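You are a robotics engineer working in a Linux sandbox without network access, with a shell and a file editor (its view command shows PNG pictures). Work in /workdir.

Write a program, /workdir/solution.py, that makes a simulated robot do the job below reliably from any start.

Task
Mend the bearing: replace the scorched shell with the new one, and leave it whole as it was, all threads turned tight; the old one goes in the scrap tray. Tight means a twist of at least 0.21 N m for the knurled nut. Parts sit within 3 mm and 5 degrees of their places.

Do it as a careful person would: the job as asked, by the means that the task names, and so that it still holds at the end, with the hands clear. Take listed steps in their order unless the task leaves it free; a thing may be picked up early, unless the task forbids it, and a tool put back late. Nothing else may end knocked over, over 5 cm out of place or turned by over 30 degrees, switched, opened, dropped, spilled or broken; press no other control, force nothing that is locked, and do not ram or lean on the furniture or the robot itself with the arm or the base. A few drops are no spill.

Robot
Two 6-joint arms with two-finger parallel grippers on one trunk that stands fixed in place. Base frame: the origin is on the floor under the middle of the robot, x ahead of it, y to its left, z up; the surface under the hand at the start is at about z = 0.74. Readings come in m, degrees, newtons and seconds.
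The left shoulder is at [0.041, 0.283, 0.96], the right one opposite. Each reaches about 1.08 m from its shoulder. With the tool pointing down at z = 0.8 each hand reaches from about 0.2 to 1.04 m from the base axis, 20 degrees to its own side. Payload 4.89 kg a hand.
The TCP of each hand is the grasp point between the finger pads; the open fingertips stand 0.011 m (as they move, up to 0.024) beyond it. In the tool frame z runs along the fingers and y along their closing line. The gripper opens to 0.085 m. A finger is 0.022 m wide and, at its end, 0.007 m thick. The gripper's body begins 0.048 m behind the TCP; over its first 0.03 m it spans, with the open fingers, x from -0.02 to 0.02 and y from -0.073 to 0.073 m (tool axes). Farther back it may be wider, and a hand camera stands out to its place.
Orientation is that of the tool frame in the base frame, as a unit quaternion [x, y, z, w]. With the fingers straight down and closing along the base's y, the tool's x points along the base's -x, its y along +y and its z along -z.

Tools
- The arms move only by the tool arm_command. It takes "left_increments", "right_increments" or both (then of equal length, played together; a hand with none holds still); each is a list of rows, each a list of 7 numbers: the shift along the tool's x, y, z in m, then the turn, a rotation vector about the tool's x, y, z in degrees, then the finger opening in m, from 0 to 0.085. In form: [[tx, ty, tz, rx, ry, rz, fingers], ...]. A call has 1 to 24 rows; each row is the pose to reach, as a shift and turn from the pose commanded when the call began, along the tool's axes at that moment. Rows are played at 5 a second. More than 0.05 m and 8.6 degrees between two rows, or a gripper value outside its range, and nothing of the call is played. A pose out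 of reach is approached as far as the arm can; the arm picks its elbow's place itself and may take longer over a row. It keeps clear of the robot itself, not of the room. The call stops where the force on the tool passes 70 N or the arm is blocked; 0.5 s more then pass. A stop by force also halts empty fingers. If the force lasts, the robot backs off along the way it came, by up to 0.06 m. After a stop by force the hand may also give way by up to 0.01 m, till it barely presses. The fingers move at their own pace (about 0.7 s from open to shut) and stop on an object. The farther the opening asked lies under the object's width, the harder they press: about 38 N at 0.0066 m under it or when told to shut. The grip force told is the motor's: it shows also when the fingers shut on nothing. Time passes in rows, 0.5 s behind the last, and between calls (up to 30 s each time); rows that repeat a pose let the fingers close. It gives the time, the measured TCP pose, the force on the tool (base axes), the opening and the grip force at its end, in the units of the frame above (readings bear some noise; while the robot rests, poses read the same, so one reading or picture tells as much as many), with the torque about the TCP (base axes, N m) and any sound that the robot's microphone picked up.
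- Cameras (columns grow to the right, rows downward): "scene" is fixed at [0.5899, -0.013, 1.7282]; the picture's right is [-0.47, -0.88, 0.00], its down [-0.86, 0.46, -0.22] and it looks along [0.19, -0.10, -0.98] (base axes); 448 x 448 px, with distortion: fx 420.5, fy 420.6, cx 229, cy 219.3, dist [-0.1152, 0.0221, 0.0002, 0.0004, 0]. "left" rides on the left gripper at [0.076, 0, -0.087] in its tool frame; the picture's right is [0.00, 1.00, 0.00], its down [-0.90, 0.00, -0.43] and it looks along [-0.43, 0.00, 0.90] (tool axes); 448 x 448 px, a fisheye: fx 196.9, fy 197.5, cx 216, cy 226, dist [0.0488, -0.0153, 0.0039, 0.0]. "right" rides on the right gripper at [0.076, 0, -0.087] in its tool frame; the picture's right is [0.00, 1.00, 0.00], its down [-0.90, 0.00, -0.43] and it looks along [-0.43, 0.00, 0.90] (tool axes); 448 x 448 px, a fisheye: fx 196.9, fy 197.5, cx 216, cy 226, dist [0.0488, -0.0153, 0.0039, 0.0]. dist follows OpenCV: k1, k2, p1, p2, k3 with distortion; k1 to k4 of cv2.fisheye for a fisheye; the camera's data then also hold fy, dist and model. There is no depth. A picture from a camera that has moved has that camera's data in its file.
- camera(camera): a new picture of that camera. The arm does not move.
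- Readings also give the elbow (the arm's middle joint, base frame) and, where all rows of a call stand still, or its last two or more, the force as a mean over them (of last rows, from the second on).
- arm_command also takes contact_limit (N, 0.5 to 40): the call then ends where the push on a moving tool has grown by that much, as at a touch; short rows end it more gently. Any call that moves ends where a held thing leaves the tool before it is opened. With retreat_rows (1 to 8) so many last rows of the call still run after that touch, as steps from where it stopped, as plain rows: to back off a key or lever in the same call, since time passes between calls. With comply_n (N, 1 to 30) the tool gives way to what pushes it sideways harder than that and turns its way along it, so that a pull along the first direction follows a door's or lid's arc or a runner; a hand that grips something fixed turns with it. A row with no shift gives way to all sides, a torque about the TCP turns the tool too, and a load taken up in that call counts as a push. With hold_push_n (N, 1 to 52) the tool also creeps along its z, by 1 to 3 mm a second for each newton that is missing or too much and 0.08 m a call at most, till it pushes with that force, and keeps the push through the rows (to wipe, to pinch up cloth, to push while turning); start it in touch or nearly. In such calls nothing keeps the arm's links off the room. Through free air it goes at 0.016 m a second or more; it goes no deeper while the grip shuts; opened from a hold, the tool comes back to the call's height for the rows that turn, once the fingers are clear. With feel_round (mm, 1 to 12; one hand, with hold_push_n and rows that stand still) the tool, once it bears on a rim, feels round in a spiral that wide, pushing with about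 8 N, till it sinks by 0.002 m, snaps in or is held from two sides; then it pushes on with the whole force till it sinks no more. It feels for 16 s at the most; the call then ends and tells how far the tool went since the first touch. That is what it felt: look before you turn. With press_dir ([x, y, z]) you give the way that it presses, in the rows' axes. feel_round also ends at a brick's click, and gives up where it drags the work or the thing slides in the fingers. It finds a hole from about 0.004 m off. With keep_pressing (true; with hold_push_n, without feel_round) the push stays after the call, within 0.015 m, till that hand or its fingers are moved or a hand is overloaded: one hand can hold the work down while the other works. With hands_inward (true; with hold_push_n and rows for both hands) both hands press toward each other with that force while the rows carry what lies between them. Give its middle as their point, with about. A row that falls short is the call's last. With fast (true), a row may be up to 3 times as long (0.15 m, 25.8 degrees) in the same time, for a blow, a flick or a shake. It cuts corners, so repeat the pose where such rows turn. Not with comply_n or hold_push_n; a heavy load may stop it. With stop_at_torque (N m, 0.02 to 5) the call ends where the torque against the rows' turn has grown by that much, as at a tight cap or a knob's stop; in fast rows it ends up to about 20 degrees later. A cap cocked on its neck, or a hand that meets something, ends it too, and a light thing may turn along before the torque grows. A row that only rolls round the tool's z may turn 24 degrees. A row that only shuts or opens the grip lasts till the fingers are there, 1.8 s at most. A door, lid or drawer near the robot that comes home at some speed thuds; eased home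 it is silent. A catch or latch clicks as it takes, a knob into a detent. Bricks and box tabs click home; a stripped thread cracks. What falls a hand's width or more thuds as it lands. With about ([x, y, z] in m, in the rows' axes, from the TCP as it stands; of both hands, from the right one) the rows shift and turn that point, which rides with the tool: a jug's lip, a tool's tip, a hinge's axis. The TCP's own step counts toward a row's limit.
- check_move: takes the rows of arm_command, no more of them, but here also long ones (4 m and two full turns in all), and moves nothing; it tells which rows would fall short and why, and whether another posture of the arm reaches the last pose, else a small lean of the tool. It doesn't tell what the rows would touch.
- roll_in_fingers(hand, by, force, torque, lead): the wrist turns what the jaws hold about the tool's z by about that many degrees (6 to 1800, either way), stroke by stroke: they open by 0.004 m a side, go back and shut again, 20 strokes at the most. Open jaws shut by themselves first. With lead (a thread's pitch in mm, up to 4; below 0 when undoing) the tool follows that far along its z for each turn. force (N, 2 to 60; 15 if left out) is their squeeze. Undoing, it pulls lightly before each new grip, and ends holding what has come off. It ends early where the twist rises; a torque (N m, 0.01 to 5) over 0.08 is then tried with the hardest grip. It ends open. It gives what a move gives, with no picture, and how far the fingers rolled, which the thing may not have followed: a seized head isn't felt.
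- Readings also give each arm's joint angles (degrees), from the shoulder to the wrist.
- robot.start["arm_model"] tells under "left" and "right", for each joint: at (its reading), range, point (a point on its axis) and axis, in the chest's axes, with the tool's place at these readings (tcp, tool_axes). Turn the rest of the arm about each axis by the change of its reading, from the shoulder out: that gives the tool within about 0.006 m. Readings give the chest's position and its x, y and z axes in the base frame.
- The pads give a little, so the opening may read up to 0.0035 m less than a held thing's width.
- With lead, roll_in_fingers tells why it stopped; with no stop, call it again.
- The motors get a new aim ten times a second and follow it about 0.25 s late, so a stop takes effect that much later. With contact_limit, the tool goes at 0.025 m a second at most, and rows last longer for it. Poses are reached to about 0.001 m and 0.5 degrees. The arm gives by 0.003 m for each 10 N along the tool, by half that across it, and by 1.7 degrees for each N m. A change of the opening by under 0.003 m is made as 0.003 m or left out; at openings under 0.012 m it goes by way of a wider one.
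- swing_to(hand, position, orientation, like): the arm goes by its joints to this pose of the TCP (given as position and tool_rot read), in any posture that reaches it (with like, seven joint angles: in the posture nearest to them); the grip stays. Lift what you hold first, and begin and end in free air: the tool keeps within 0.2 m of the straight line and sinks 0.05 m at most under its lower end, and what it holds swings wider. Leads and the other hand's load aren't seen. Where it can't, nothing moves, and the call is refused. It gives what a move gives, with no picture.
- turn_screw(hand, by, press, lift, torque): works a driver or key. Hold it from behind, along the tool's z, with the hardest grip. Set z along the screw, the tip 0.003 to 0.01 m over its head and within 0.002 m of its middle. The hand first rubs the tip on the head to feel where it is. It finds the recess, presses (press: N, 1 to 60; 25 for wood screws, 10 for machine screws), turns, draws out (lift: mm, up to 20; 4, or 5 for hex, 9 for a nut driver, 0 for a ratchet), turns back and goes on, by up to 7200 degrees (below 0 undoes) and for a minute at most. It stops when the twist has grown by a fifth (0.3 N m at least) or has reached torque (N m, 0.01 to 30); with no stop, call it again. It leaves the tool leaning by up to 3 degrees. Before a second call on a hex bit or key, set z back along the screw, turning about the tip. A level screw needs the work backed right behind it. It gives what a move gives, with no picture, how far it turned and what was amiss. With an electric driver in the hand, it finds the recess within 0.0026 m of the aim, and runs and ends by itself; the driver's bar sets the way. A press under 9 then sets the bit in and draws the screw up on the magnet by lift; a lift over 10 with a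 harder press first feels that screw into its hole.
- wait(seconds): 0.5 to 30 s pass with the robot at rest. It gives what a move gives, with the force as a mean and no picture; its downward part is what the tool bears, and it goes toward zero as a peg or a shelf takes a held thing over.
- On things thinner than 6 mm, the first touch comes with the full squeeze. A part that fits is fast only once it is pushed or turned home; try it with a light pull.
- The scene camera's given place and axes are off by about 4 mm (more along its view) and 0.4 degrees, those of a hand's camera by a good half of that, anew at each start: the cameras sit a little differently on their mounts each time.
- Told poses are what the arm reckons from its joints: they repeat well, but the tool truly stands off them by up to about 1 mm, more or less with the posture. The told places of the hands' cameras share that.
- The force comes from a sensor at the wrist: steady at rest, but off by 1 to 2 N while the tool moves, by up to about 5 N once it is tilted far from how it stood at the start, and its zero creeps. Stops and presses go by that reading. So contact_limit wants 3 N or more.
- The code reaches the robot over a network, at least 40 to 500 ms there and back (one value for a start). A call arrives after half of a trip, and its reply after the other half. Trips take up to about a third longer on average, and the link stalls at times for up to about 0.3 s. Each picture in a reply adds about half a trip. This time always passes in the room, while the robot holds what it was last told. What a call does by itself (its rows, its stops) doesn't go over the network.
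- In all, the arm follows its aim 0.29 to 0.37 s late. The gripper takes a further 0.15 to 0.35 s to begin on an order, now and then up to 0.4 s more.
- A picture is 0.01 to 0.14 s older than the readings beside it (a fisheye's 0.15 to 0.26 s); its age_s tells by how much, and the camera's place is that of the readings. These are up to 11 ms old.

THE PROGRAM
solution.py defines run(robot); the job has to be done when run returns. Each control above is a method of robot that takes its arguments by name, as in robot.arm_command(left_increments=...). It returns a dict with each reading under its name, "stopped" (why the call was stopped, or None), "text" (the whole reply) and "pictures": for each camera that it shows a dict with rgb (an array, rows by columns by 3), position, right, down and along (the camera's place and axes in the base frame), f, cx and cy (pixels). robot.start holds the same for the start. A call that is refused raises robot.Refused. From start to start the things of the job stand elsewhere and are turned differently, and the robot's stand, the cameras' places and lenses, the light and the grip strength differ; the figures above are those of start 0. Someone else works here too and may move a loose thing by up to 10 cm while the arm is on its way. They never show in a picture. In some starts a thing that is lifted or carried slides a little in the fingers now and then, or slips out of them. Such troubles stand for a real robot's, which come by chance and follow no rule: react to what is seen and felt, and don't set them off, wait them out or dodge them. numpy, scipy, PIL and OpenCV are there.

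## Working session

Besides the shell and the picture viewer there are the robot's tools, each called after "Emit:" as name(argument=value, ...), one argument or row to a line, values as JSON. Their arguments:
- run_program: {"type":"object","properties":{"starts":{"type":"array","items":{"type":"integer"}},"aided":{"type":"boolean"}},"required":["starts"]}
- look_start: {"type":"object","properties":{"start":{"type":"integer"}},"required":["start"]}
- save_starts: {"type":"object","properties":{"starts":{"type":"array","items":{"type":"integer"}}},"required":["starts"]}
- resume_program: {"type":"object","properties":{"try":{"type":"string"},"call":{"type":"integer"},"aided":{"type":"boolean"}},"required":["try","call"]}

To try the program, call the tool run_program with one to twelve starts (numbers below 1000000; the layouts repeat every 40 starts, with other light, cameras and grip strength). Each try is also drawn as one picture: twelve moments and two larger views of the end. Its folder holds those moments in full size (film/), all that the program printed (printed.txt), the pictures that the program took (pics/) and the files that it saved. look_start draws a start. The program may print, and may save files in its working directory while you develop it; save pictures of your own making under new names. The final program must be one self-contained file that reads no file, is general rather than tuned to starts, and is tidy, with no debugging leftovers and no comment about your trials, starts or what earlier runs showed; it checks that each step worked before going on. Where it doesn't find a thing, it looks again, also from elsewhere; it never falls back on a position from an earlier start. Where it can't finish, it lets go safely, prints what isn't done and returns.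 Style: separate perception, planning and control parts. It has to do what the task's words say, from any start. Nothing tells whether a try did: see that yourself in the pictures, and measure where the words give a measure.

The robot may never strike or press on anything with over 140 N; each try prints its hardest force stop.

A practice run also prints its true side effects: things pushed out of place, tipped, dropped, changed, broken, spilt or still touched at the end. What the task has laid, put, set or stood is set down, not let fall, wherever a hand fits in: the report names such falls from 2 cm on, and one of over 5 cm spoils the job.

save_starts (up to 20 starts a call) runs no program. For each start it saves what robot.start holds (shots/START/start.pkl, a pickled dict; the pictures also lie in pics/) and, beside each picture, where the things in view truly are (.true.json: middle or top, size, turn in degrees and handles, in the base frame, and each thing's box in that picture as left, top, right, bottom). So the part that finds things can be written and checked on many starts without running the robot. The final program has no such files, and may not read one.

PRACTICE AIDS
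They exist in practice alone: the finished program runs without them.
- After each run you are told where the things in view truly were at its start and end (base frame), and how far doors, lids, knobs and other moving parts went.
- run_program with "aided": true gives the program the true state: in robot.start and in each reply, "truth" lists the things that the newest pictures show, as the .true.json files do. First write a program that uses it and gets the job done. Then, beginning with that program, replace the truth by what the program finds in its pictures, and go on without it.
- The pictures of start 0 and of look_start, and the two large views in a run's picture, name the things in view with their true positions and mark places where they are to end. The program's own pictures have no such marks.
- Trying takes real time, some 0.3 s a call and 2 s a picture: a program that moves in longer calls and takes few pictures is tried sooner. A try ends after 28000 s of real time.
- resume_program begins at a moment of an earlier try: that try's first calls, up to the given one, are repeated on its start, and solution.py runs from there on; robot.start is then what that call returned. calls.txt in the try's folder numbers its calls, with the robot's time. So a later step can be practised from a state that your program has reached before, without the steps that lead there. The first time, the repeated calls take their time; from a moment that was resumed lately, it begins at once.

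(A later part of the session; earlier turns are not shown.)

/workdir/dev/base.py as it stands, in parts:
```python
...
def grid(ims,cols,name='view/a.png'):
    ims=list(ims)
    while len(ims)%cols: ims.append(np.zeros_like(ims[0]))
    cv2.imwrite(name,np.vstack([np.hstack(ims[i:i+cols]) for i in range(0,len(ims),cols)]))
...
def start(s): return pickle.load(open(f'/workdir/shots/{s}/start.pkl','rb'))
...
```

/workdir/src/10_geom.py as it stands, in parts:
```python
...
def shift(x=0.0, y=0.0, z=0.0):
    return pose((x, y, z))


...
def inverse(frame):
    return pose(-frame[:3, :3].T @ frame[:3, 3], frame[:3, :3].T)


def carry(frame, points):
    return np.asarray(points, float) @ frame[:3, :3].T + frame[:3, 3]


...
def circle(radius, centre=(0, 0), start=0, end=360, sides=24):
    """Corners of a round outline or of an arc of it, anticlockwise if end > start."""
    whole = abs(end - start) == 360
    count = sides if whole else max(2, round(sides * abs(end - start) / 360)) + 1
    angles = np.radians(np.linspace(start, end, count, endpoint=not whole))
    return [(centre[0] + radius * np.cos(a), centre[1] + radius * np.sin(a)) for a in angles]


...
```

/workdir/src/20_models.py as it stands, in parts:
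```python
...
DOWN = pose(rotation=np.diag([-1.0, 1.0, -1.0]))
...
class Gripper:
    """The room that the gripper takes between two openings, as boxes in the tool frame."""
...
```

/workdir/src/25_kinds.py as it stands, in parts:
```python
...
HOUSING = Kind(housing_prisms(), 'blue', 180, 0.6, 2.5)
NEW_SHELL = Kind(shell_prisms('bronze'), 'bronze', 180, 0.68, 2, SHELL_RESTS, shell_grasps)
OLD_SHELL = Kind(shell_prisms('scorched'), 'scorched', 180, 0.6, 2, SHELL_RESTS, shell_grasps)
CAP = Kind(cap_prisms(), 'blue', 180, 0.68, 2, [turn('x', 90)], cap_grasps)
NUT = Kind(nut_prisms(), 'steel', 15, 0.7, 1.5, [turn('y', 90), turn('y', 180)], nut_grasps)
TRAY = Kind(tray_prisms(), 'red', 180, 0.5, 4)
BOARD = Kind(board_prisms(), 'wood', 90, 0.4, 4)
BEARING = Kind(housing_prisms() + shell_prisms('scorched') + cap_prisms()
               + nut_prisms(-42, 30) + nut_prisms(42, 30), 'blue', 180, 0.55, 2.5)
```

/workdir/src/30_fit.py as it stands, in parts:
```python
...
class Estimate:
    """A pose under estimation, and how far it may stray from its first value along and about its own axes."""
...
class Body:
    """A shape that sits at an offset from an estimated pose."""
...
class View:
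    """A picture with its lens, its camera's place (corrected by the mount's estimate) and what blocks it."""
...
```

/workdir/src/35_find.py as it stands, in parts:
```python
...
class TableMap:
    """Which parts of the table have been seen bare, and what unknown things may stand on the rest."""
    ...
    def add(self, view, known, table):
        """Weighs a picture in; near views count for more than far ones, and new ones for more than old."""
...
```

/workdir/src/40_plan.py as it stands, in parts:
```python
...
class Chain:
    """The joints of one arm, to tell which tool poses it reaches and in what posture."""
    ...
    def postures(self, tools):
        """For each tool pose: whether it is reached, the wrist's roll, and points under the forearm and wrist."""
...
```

View /workdir/view/a.png

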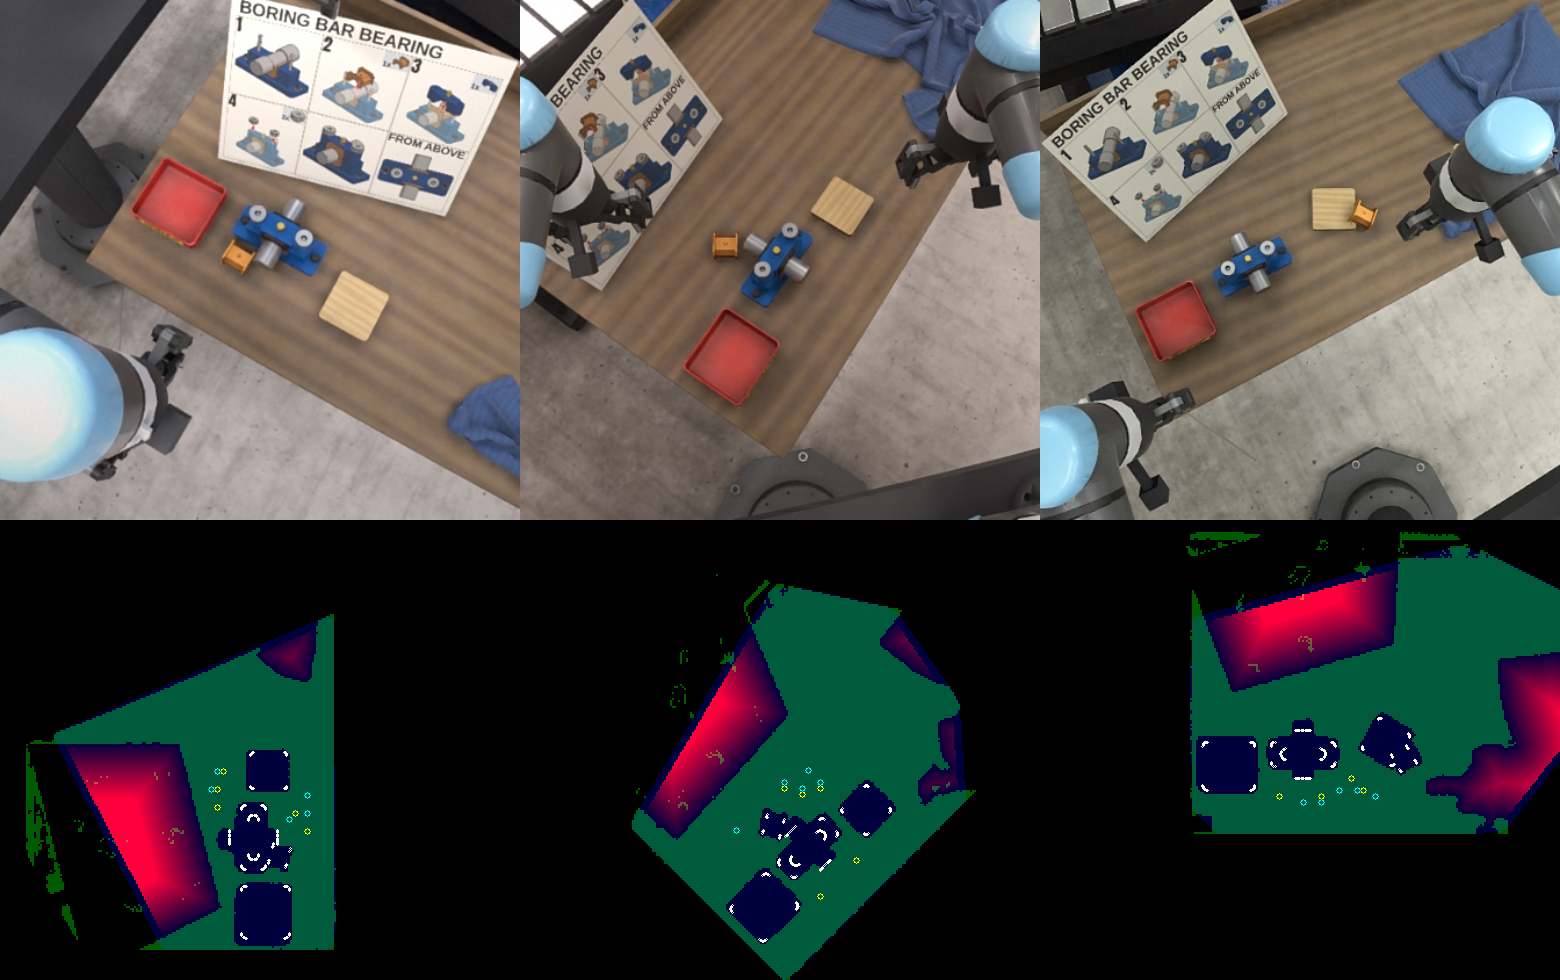

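```bash
cd /workdir && python3 - <<'E'
exec(open('dev/base.py').read())
L=pickle.load(open('runs/010_start2/log.pkl','rb'))
for e in L:
    lf=[(t['centre'],t['yaw'],t['tilt']) for t in (e['truth'] or []) if t['name']=='leaflet']
    print(e['n'],e['cam'],lf)
st=start(2)
for h in ('left','right'):
    c=Chain(st,h)
    for p in [(0.61,0.01,0.83),(0.666,0.09,0.767)]:
        good,rolls,links=c.postures(np.array([shift(*p)@DOWN]))
        print(h,p,np.round(links[0][[0,1,2,12,13,14]]+(0,0,.07),3).tolist())
E
grep -v "^    #" runs/010_start2/printed.txt | cut -c1-200 | head -30; grep "^    #" runs/010_start2/printed.txt | sed -n '40,110p' | cut -c1-150
```

```text
5 scene [([0.617, 0.235, 0.873], 14.0, 0)]
9 left [([0.617, 0.235, 0.873], 14.0, 0)]
12 left [([0.617, 0.235, 0.873], 14.0, 0)]
15 left [([0.617, 0.235, 0.873], 14.0, 0)]
18 left [([0.617, 0.235, 0.873], 14.0, 0)]
21 left [([0.617, 0.235, 0.873], 14.0, 0)]
24 left [([0.617, 0.235, 0.873], 14.0, 0)]
130 left [([0.614, 0.25, 0.873], 15.0, 0)]
138 left [([0.614, 0.25, 0.873], 15.0, 0)]
141 left [([0.614, 0.25, 0.873], 15.0, 0)]
144 left [([0.614, 0.25, 0.873], 15.0, 0)]
147 left [([0.614, 0.25, 0.873], 15.0, 0)]
162 left [([0.606, 0.263, 0.873], 11.0, 0)]
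173 left [([0.603, 0.269, 0.873], 10.0, 0)]
180 left [([0.603, 0.269, 0.873], 10.0, 0)]
190 left [([0.603, 0.269, 0.873], 10.0, 0)]
199 left [([0.603, 0.269, 0.873], 10.0, 0)]
211 left [([0.603, 0.269, 0.873], 10.0, 0)]
260 left [([0.603, 0.269, 0.873], 10.0, 0)]
272 left [([0.603, 0.269, 0.873], 10.0, 0)]
330 left [([0.603, 0.269, 0.873], 10.0, 0)]
333 left [([0.603, 0.269, 0.873], 10.0, 0)]
left (0.61, 0.01, 0.83) [[0.287, 0.304, 1.301], [0.574, 0.168, 1.072], [0.52, 0.053, 1.072], [0.574, 0.168, 1.072], [0.52, 0.053, 1.072], [0.61, 0.01, 0.972]]
left (0.666, 0.09, 0.767) [[0.332, 0.328, 1.273], [0.608, 0.241, 1.009], [0.571, 0.12, 1.009], [0.608, 0.241, 1.009], [0.571, 0.12, 1.009], [0.666, 0.09, 0.909]]
right (0.61, 0.01, 0.83) [[0.291, -0.295, 1.294], [0.578, -0.149, 1.072], [0.521, -0.035, 1.072], [0.578, -0.149, 1.072], [0.521, -0.035, 1.072], [0.61, 0.01, 0.972]]
right (0.666, 0.09, 0.767) [[0.353, -0.24, 1.21], [0.644, -0.07, 1.009], [0.58, 0.039, 1.009], [0.644, -0.07, 1.009], [0.58, 0.039, 1.009], [0.666, 0.09, 0.909]]
  view 0 (#5) scene
  survey bearing [606.4 16.2 786.0] h0.0 l0.0; scrap tray [420.2 -14.0 740.0] h0.0 l0.0; parts board [772.7 -22.3 740.0] h0.0 l0.0; new shell [560.2 -48.9 740.0] h165.0 l0.0 (0.1s)
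  view 1 (#9) left
  sighting bearing 0.27 [607.5 15.8 786.0] h-0.4 l0.0 mid [607.5  15.8 786.5] ['[0.61, 0.01, 0.808] y0 t0'] (0.2s)
  view 2 (#12) left
  sighting bearing 0.63 [610.2 10.6 786.0] h0.1 l0.0 mid [610.2  10.6 786.5] ['[0.61, 0.01, 0.808] y0 t0'] (0.2s)
  view 3 (#15) left
  view 4 (#18) left
  view 5 (#21) left
  view 6 (#24) left
  joint fit 0.68
  joint fit 0.68
  bearing left [609.7 10.9 785.8] h0.0 l0.1 mount [ 0.99  0.32 -3.52 -0.19  0.09  0.02] (1.0s)
Done: find and measure the bearing.
Done: unscrew the first nut.
Done: unscrew the second nut.
Done: take the cap off.
  view 7 (#130) left
  sighting scrap tray 0.58 [424.8 -18.7 739.8] h0.1 l0.0 mid [424.8 -18.7 755.8] ['[0.425, -0.02, 0.756] y0 t0'] (0.1s)
  view 8 (#138) left
  sighting scorched shell 0.59 [425.3 -17.8 744.6] h-179.8 l0.1 mid [425.4 -17.8 758.9] ['[0.426, -0.019, 0.758] y0 t0'] (7.4s)
  view 9 (#141) left
  sighting scorched shell 0.76 [425.5 -18.9 739.8] h0.6 l0.0 mid [425.5 -18.9 754.1] ['[0.426, -0.019, 0.758] y0 t0'] (0.6s)
  view 10 (#144) left
  sighting scrap tray 0.63 [425.0 -19.1 739.8] h0.0 l0.0 mid [425.  -19.1 755.8] ['[0.425, -0.02, 0.756] y0 t0'] (0.2s)
Done: put the scorched shell in the scrap tray.
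  view 11 (#147) left
  sighting new shell 0.85 [564.9 -51.0 739.8] h88.3 l0.0 mid [564.9 -51.  754.1] ['[0.565, -0.052, 0.754] y-92 t0'] (0.6s)
  transfer left new shell None (0.0s)
  transfer left new shell cost 1.1 w45 take [564.5 -65.3 778.9] h-91.7 l15.0 put [519.7 85.9 739.8] h30.0 l0.0 (4.5s)
    #54 101.5 l n14 [567.8 11.2 848.9] h167.5 l0.4 j6 -165 F[0.2, 0.5, 0.0] Mz0.00 w36.4 g0   
    #55 102.8 l n1 [567.5 10.0 849.2] h167.4 l0.1 j6 -166 F[-0.6, -3.3, 1.1] Mz0.03 w27.1 g19   
    #56 106.4 l n14 [567.4 10.1 850.3] h138.1 l0.2 j6 165 F[2.2, -3.3, 2.3] Mz-0.03 w27.1 g18   
    #57 108.2 l n1 [567.4 10.1 850.3] h138.2 l0.2 j6 165 F[0.6, 0.1, -0.1] Mz0.00 w36.4 g0   
    #58 111.7 l n14 [567.9 11.2 849.5] h167.9 l0.3 j6 -165 F[0.0, -0.1, 0.0] Mz0.02 w36.4 g0   
    #59 113.8 l n1 [567.6 10.1 849.6] h167.9 l0.3 j6 -165 F[0.0, -3.8, -0.1] Mz0.03 w26.8 g18   
    #60 117.4 l n14 [567.7 10.7 850.3] h137.8 l0.3 j6 165 F[0.3, -0.5, 0.0] Mz0.00 w27.1 g18   
    #61 119.1 l n5 [567.5 10.7 857.5] h137.8 l0.1 j6 165 F[0.2, 0.1, -1.0] Mz-0.01 w27.1 g18 {'contact': 4.0}  
    #62 120.5 l n1 [567.5 10.8 857.3] h137.8 l0.1 j6 165 F[0.2, 0.2, -1.1] Mz-0.01 w26.8 g45   
    #63 122.5 l n6 [567.3 10.9 907.2] h137.8 l0.3 j6 165 F[0.4, -0.6, -1.2] Mz-0.01 w26.8 g45   
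    #64 125.1 l n5 [700.3 101.0 877.9] h149.9 l0.3 j6 166 F[0.4, -0.3, -0.8] Mz0.00 w26.8 g45   
    #65 126.2 l n2 [699.2 101.3 812.2] h149.9 l0.2 j6 166 F[0.5, -0.2, -0.3] Mz0.01 w26.8 g45   
    #66 130.5 l n21 [699.5 101.4 766.9] h149.9 l0.2 j6 166 F[0.0, 0.1, 0.9] Mz0.02 w26.8 g45 {'contact': 5.0} stopped in row 18 (left hand): CONTACT; 
    #67 131.8 l n1 [699.5 101.4 766.9] h149.9 l0.2 j6 166 F[-0.1, 0.2, 0.5] Mz0.01 w41.3 g0   
    #68 133.2 l n3 [699.8 101.4 811.4] h149.9 l0.2 j6 166 F[0.7, -0.4, -0.3] Mz0.00 w41.3 g0   
    #69 134.7 l n2 [699.2 101.4 876.6] h149.9 l0.2 j6 166 F[0.1, 0.0, -0.3] Mz-0.01 w41.3 g0   
    #70 136.1 l n3 [652.0 10.2 887.7] h135.3 l0.4 j6 159 F[0.9, -0.3, 0.4] Mz0.01 w41.3 g0   
    #71 138.6 l n9 [651.8 10.5 842.3] h134.8 l0.3 j6 159 F[0.5, -0.4, 0.6] Mz0.02 w41.3 g0 {'contact': 5.0}  
    #72 140.0 l n1 [651.7 10.5 842.3] h134.8 l0.3 j6 159 F[0.4, -0.1, 0.4] Mz0.02 w36.0 g0   
    #73 143.6 l n14 [651.6 10.3 842.2] h171.1 l0.1 j6 -165 F[0.8, 0.0, -0.5] Mz0.01 w36.0 g0   
    #74 144.9 l n1 [651.4 10.0 842.5] h170.9 l0.0 j6 -165 F[0.1, -2.1, -0.3] Mz-0.03 w27.6 g47   
    #75 147.1 l n7 [651.5 9.9 842.4] h-169.1 l0.2 j6 -145 F[-0.2, -4.9, 0.0] Mz-0.02 w27.6 g47   
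    #76 149.1 l n1 [651.5 9.8 842.3] h-169.1 l0.1 j6 -145 F[0.1, 0.0, 0.1] Mz-0.01 w27.6 g20   
    #77 152.5 l n13 [652.2 9.6 843.1] h141.2 l0.1 j6 165 F[2.8, -3.0, -0.5] Mz-0.03 w27.1 g20   
    #78 153.9 l n1 [651.5 10.7 842.9] h141.3 l0.2 j6 165 F[0.4, 0.1, 0.0] Mz0.01 w36.4 g0   
    #79 157.4 l n14 [652.1 10.7 843.9] h170.8 l0.1 j6 -165 F[0.3, -0.4, -0.4] Mz0.01 w36.4 g0   
    #80 159.0 l n1 [651.7 10.0 843.9] h170.7 l0.3 j6 -165 F[1.9, -3.4, -0.4] Mz0.02 w27.1 g22   
    #81 162.6 l n14 [651.8 9.7 845.1] h140.8 l0.0 j6 165 F[2.0, -2.8, -0.5] Mz-0.03 w27.1 g21   
    #82 163.9 l n1 [651.4 10.9 845.1] h141.4 l0.1 j6 165 F[0.1, 0.1, -0.5] Mz0.01 w36.4 g0   
    #83 167.5 l n14 [651.8 11.0 844.6] h171.2 l0.2 j6 -165 F[0.3, -0.1, -0.4] Mz0.01 w36.4 g0   
    #84 168.7 l n1 [651.6 9.9 844.7] h171.1 l0.0 j6 -165 F[-0.3, -3.6, -0.5] Mz0.01 w27.1 g18   
    #85 172.2 l n14 [651.6 10.0 845.7] h141.0 l0.3 j6 165 F[0.4, 0.0, 0.1] Mz-0.01 w27.1 g18   
    #86 173.6 l n1 [651.6 10.0 845.7] h141.1 l0.3 j6 165 F[0.5, 0.4, 0.0] Mz0.01 w36.4 g0   
    #87 177.1 l n14 [651.8 10.7 845.9] h171.1 l0.2 j6 -165 F[0.0, 0.0, -0.2] Mz0.01 w36.4 g0   
    #88 178.5 l n1 [651.9 9.7 846.1] h171.1 l0.0 j6 -165 F[-0.1, -3.5, -0.4] Mz0.01 w27.1 g18   
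    #89 182.3 l n14 [651.9 10.1 847.3] h140.8 l0.1 j6 165 F[2.2, -2.9, -0.2] Mz-0.02 w27.1 g18   
    #90 183.4 l n1 [651.2 10.7 847.1] h141.0 l0.2 j6 165 F[0.4, -0.1, -0.5] Mz0.01 w36.4 g0   
    #91 187.1 l n14 [651.8 10.6 846.6] h171.1 l0.0 j6 -165 F[0.9, -0.2, 0.1] Mz0.00 w36.4 g0   
    #92 188.4 l n1 [651.6 9.9 846.6] h171.1 l0.2 j6 -165 F[-0.3, -4.6, 0.1] Mz0.01 w27.1 g18   
    #93 192.0 l n14 [651.8 10.1 847.8] h141.1 l0.1 j6 165 F[1.8, -4.0, -0.4] Mz-0.02 w27.1 g18   
    #94 193.4 l n1 [651.4 10.9 847.8] h141.2 l0.1 j6 165 F[0.5, -1.0, -0.8] Mz0.01 w36.4 g0   
    #95 196.9 l n14 [651.8 10.8 847.8] h171.1 l0.3 j6 -165 F[-0.1, -0.5, -0.5] Mz0.00 w36.4 g0   
    #96 198.3 l n1 [651.9 10.0 847.9] h171.1 l0.1 j6 -165 F[2.3, -3.3, 0.2] Mz0.01 w27.1 g22   
    #97 201.8 l n14 [651.7 10.1 849.2] h141.0 l0.3 j6 165 F[2.1, -3.0, -0.6] Mz-0.01 w27.1 g22   
    #98 203.2 l n1 [651.4 11.0 849.1] h141.1 l0.3 j6 165 F[-0.2, 0.1, -0.2] Mz0.01 w36.4 g0   
    #99 206.8 l n14 [651.7 10.7 848.9] h170.9 l0.2 j6 -165 F[0.5, -0.1, 0.2] Mz0.01 w36.4 g0   
    #100 208.1 l n1 [651.5 9.8 849.4] h170.8 l0.1 j6 -165 F[0.0, -3.8, 0.4] Mz0.05 w27.1 g18   
    #101 211.7 l n14 [651.9 10.3 850.0] h141.1 l0.0 j6 165 F[0.0, -0.5, -0.1] Mz0.01 w27.1 g18   
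    #102 213.5 l n5 [651.8 10.4 857.2] h141.1 l0.0 j6 165 F[0.4, -0.2, -0.6] Mz0.01 w27.1 g17 {'contact': 4.0}  
    #103 214.7 l n1 [651.8 10.4 857.0] h141.1 l0.0 j6 165 F[0.4, -0.3, -0.9] Mz0.01 w27.1 g45   
    #104 216.6 l n6 [651.4 10.6 907.0] h141.1 l0.0 j6 165 F[0.4, -0.4, -0.7] Mz0.01 w27.1 g45   
    #105 219.4 l n3 [669.5 -94.6 873.4] h135.1 l0.0 j6 166 F[0.3, 0.5, -1.1] Mz0.01 w27.1 g45   
    #106 220.6 l n2 [669.7 -93.8 811.4] h135.2 l0.1 j6 166 F[-0.2, -0.2, -0.5] Mz0.02 w27.1 g45   
    #107 224.8 l n20 [670.4 -94.2 766.5] h135.2 l0.1 j6 166 F[0.2, -0.2, 0.9] Mz0.01 w27.1 g45 {'contact': 5.0} stopped in row 18 (left hand): CONTACT
    #108 226.1 l n1 [670.4 -94.2 766.6] h135.2 l0.1 j6 166 F[0.3, 0.0, 0.4] Mz0.01 w41.3 g0   
    #109 227.5 l n3 [670.0 -94.1 811.6] h135.2 l0.2 j6 166 F[0.4, 0.1, -0.8] Mz0.00 w41.3 g0   
    #110 228.7 l n2 [670.0 -94.1 874.3] h135.2 l0.2 j6 166 F[-0.2, -0.2, -0.6] Mz-0.01 w41.3 g0   
    #111 230.7 l n6 [610.2 11.1 886.2] h89.8 l0.5 j6 115 F[0.4, -0.2, -0.1] Mz0.01 w26.0 g0   
    #112 233.2 l n9 [610.1 11.1 841.5] h89.9 l0.2 j6 115 F[0.5, 0.1, 0.5] Mz0.01 w26.0 g0 {'contact': 5.0}  
    #113 235.0 l n1 [610.0 11.0 841.3] h89.9 l0.2 j6 115 F[-0.3, 0.2, 1.3] Mz0.00 w12.7 g37   
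    #114 237.0 l n6 [609.7 11.6 890.9] h89.9 l0.4 j6 115 F[0.2, 0.1, -5.3] Mz0.01 w12.7 g38   
    #115 238.4 l n1 [609.8 11.3 901.9] h89.9 l0.2 j6 115 F[0.4, -0.1, -5.4] Mz0.01 w12.7 g38   
    #116 240.4 l n6 [805.1 100.6 901.3] h119.8 l0.1 j6 134 F[0.5, 0.3, -5.4] Mz0.02 w12.7 g37   
    #117 241.5 l n2 [804.5 100.4 840.7] h119.8 l0.1 j6 134 F[0.0, -0.5, -5.4] Mz0.01 w12.7 g38   
    #118 245.9 l n21 [805.3 100.9 795.2] h119.8 l0.1 j6 134 F[0.6, 0.1, -4.3] Mz0.01 w12.7 g37 {'contact': 5.0} stopped in row 19 (left hand): CONTACT
    #119 247.3 l n1 [805.2 100.9 795.3] h119.8 l0.1 j6 134 F[0.3, -0.1, -0.2] Mz0.01 w26.4 g0   
    #120 248.8 l n4 [805.1 100.5 840.5] h119.8 l0.1 j6 134 F[0.2, -0.4, -0.4] Mz0.01 w26.4 g0   
    #121 249.8 l n1 [805.0 100.9 870.0] h119.8 l0.1 j6 134 F[0.2, -0.3, -0.4] Mz0.02 w26.4 g0   
    #122 253.6 l n15 [609.8 10.1 872.7] h0.3 l0.4 j6 26 F[0.3, 0.1, -0.2] Mz0.01 w58.3 g0   
    #123 256.4 l n10 [609.5 10.6 827.0] h-0.1 l0.2 j6 25 F[0.9, -0.4, 0.3] Mz0.01 w58.3 g0 {'contact': 5.0}  
    #124 258.6 l n1 [609.5 10.5 827.3] h-0.2 l0.2 j6 25 F[0.9, -0.4, 0.6] Mz0.01 w44.4 g46   
```

View /workdir/runs/010_start2/film.png

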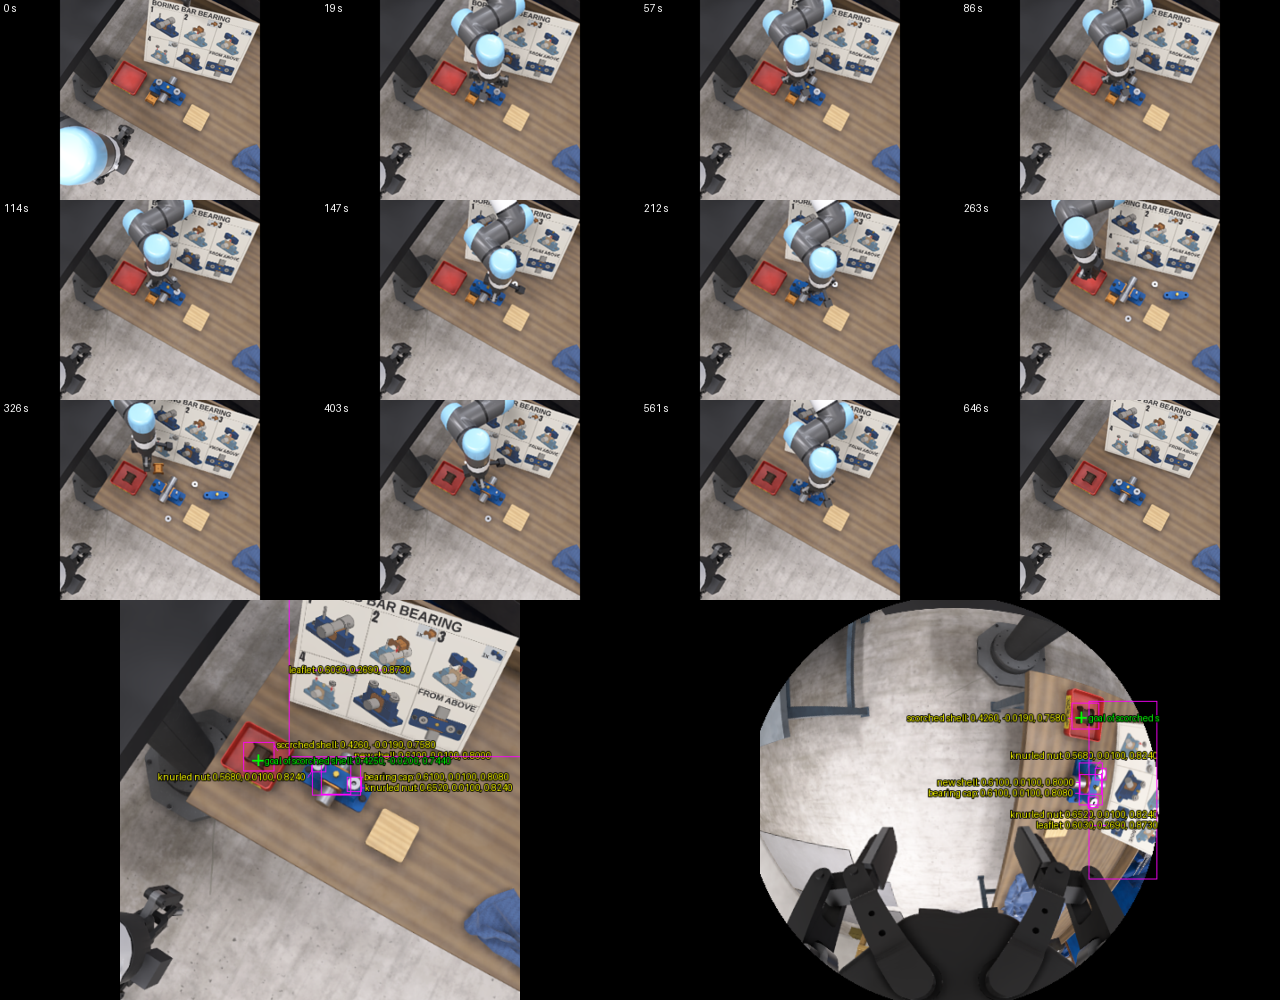

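```bash
cd /workdir && cat > dev/m1.py <<'E'
exec(open('dev/base.py').read())
KINDS={'bearing':HOUSING,'scrap tray':TRAY,'parts board':BOARD,'scorched shell':OLD_SHELL,'new shell':NEW_SHELL,'cap':CAP,'first nut':NUT,'second nut':NUT}
def logview(e,of_load=False):
    bl=[]
    if e['cam']!='scene':
        tool,w,load=e['arms'][e['cam']]; bl=[Body(Gripper(w),tool)]
        if load and not of_load: bl.append(Body(KINDS[load[0]].shape,tool@inverse(load[1])))
    m=Estimate(e['mount'][0]); m.spread=e['mount'][1]
    v=View(e['pic'],e['tint'],m,bl); v.rgb=np.asarray(e['pic']['rgb']); return v
def logbodies(e,without=None):
    K=dict(KINDS)
    if e['places']['cap'] is None and e['places']['first nut'] is None and e['places']['second nut'] is None: K['bearing']=BEARING
    return [Body(K[n].shape,p) for n,p in e['places'].items() if p is not None and n!=without]
def mapim(m,bodies):
    im=np.zeros(m.evidence.shape+(3,),np.uint8)
    im[m.evidence>0]=(0,90,0); im[m.inland>0]+=np.uint8((60,0,0)); im[...,2]=np.clip(m.clutter/0.28*255,0,255)
    im=cv2.resize(im,None,fx=2,fy=2,interpolation=0)
    px=lambda p:(int((p[1]+0.9)/0.0025),int(p[0]/0.0025))
    for b in bodies:
        for p in carry(b.place,b.shape.hull): cv2.circle(im,px(p),1,(255,255,255))
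    return im[100:,100:620][::-1,::-1].copy()
if __name__=='__main__' and len(sys.argv)>1 and sys.argv[0].endswith('m1.py'):
    ims=[]
    for run in sys.argv[1:]:
        L=pickle.load(open(f'runs/{run}/log.pkl','rb')); m=TableMap()
        for k,e in enumerate(L):
            b=logbodies(e if k else L[1]); m.add(logview(e),b,e['table'])
            if k in (0,6,len(L)-1): ims.append(mapim(m,b))
    grid(ims,3)
E
python3 dev/m1.py 010_start2 010_start0
```

```text
(no output)
```

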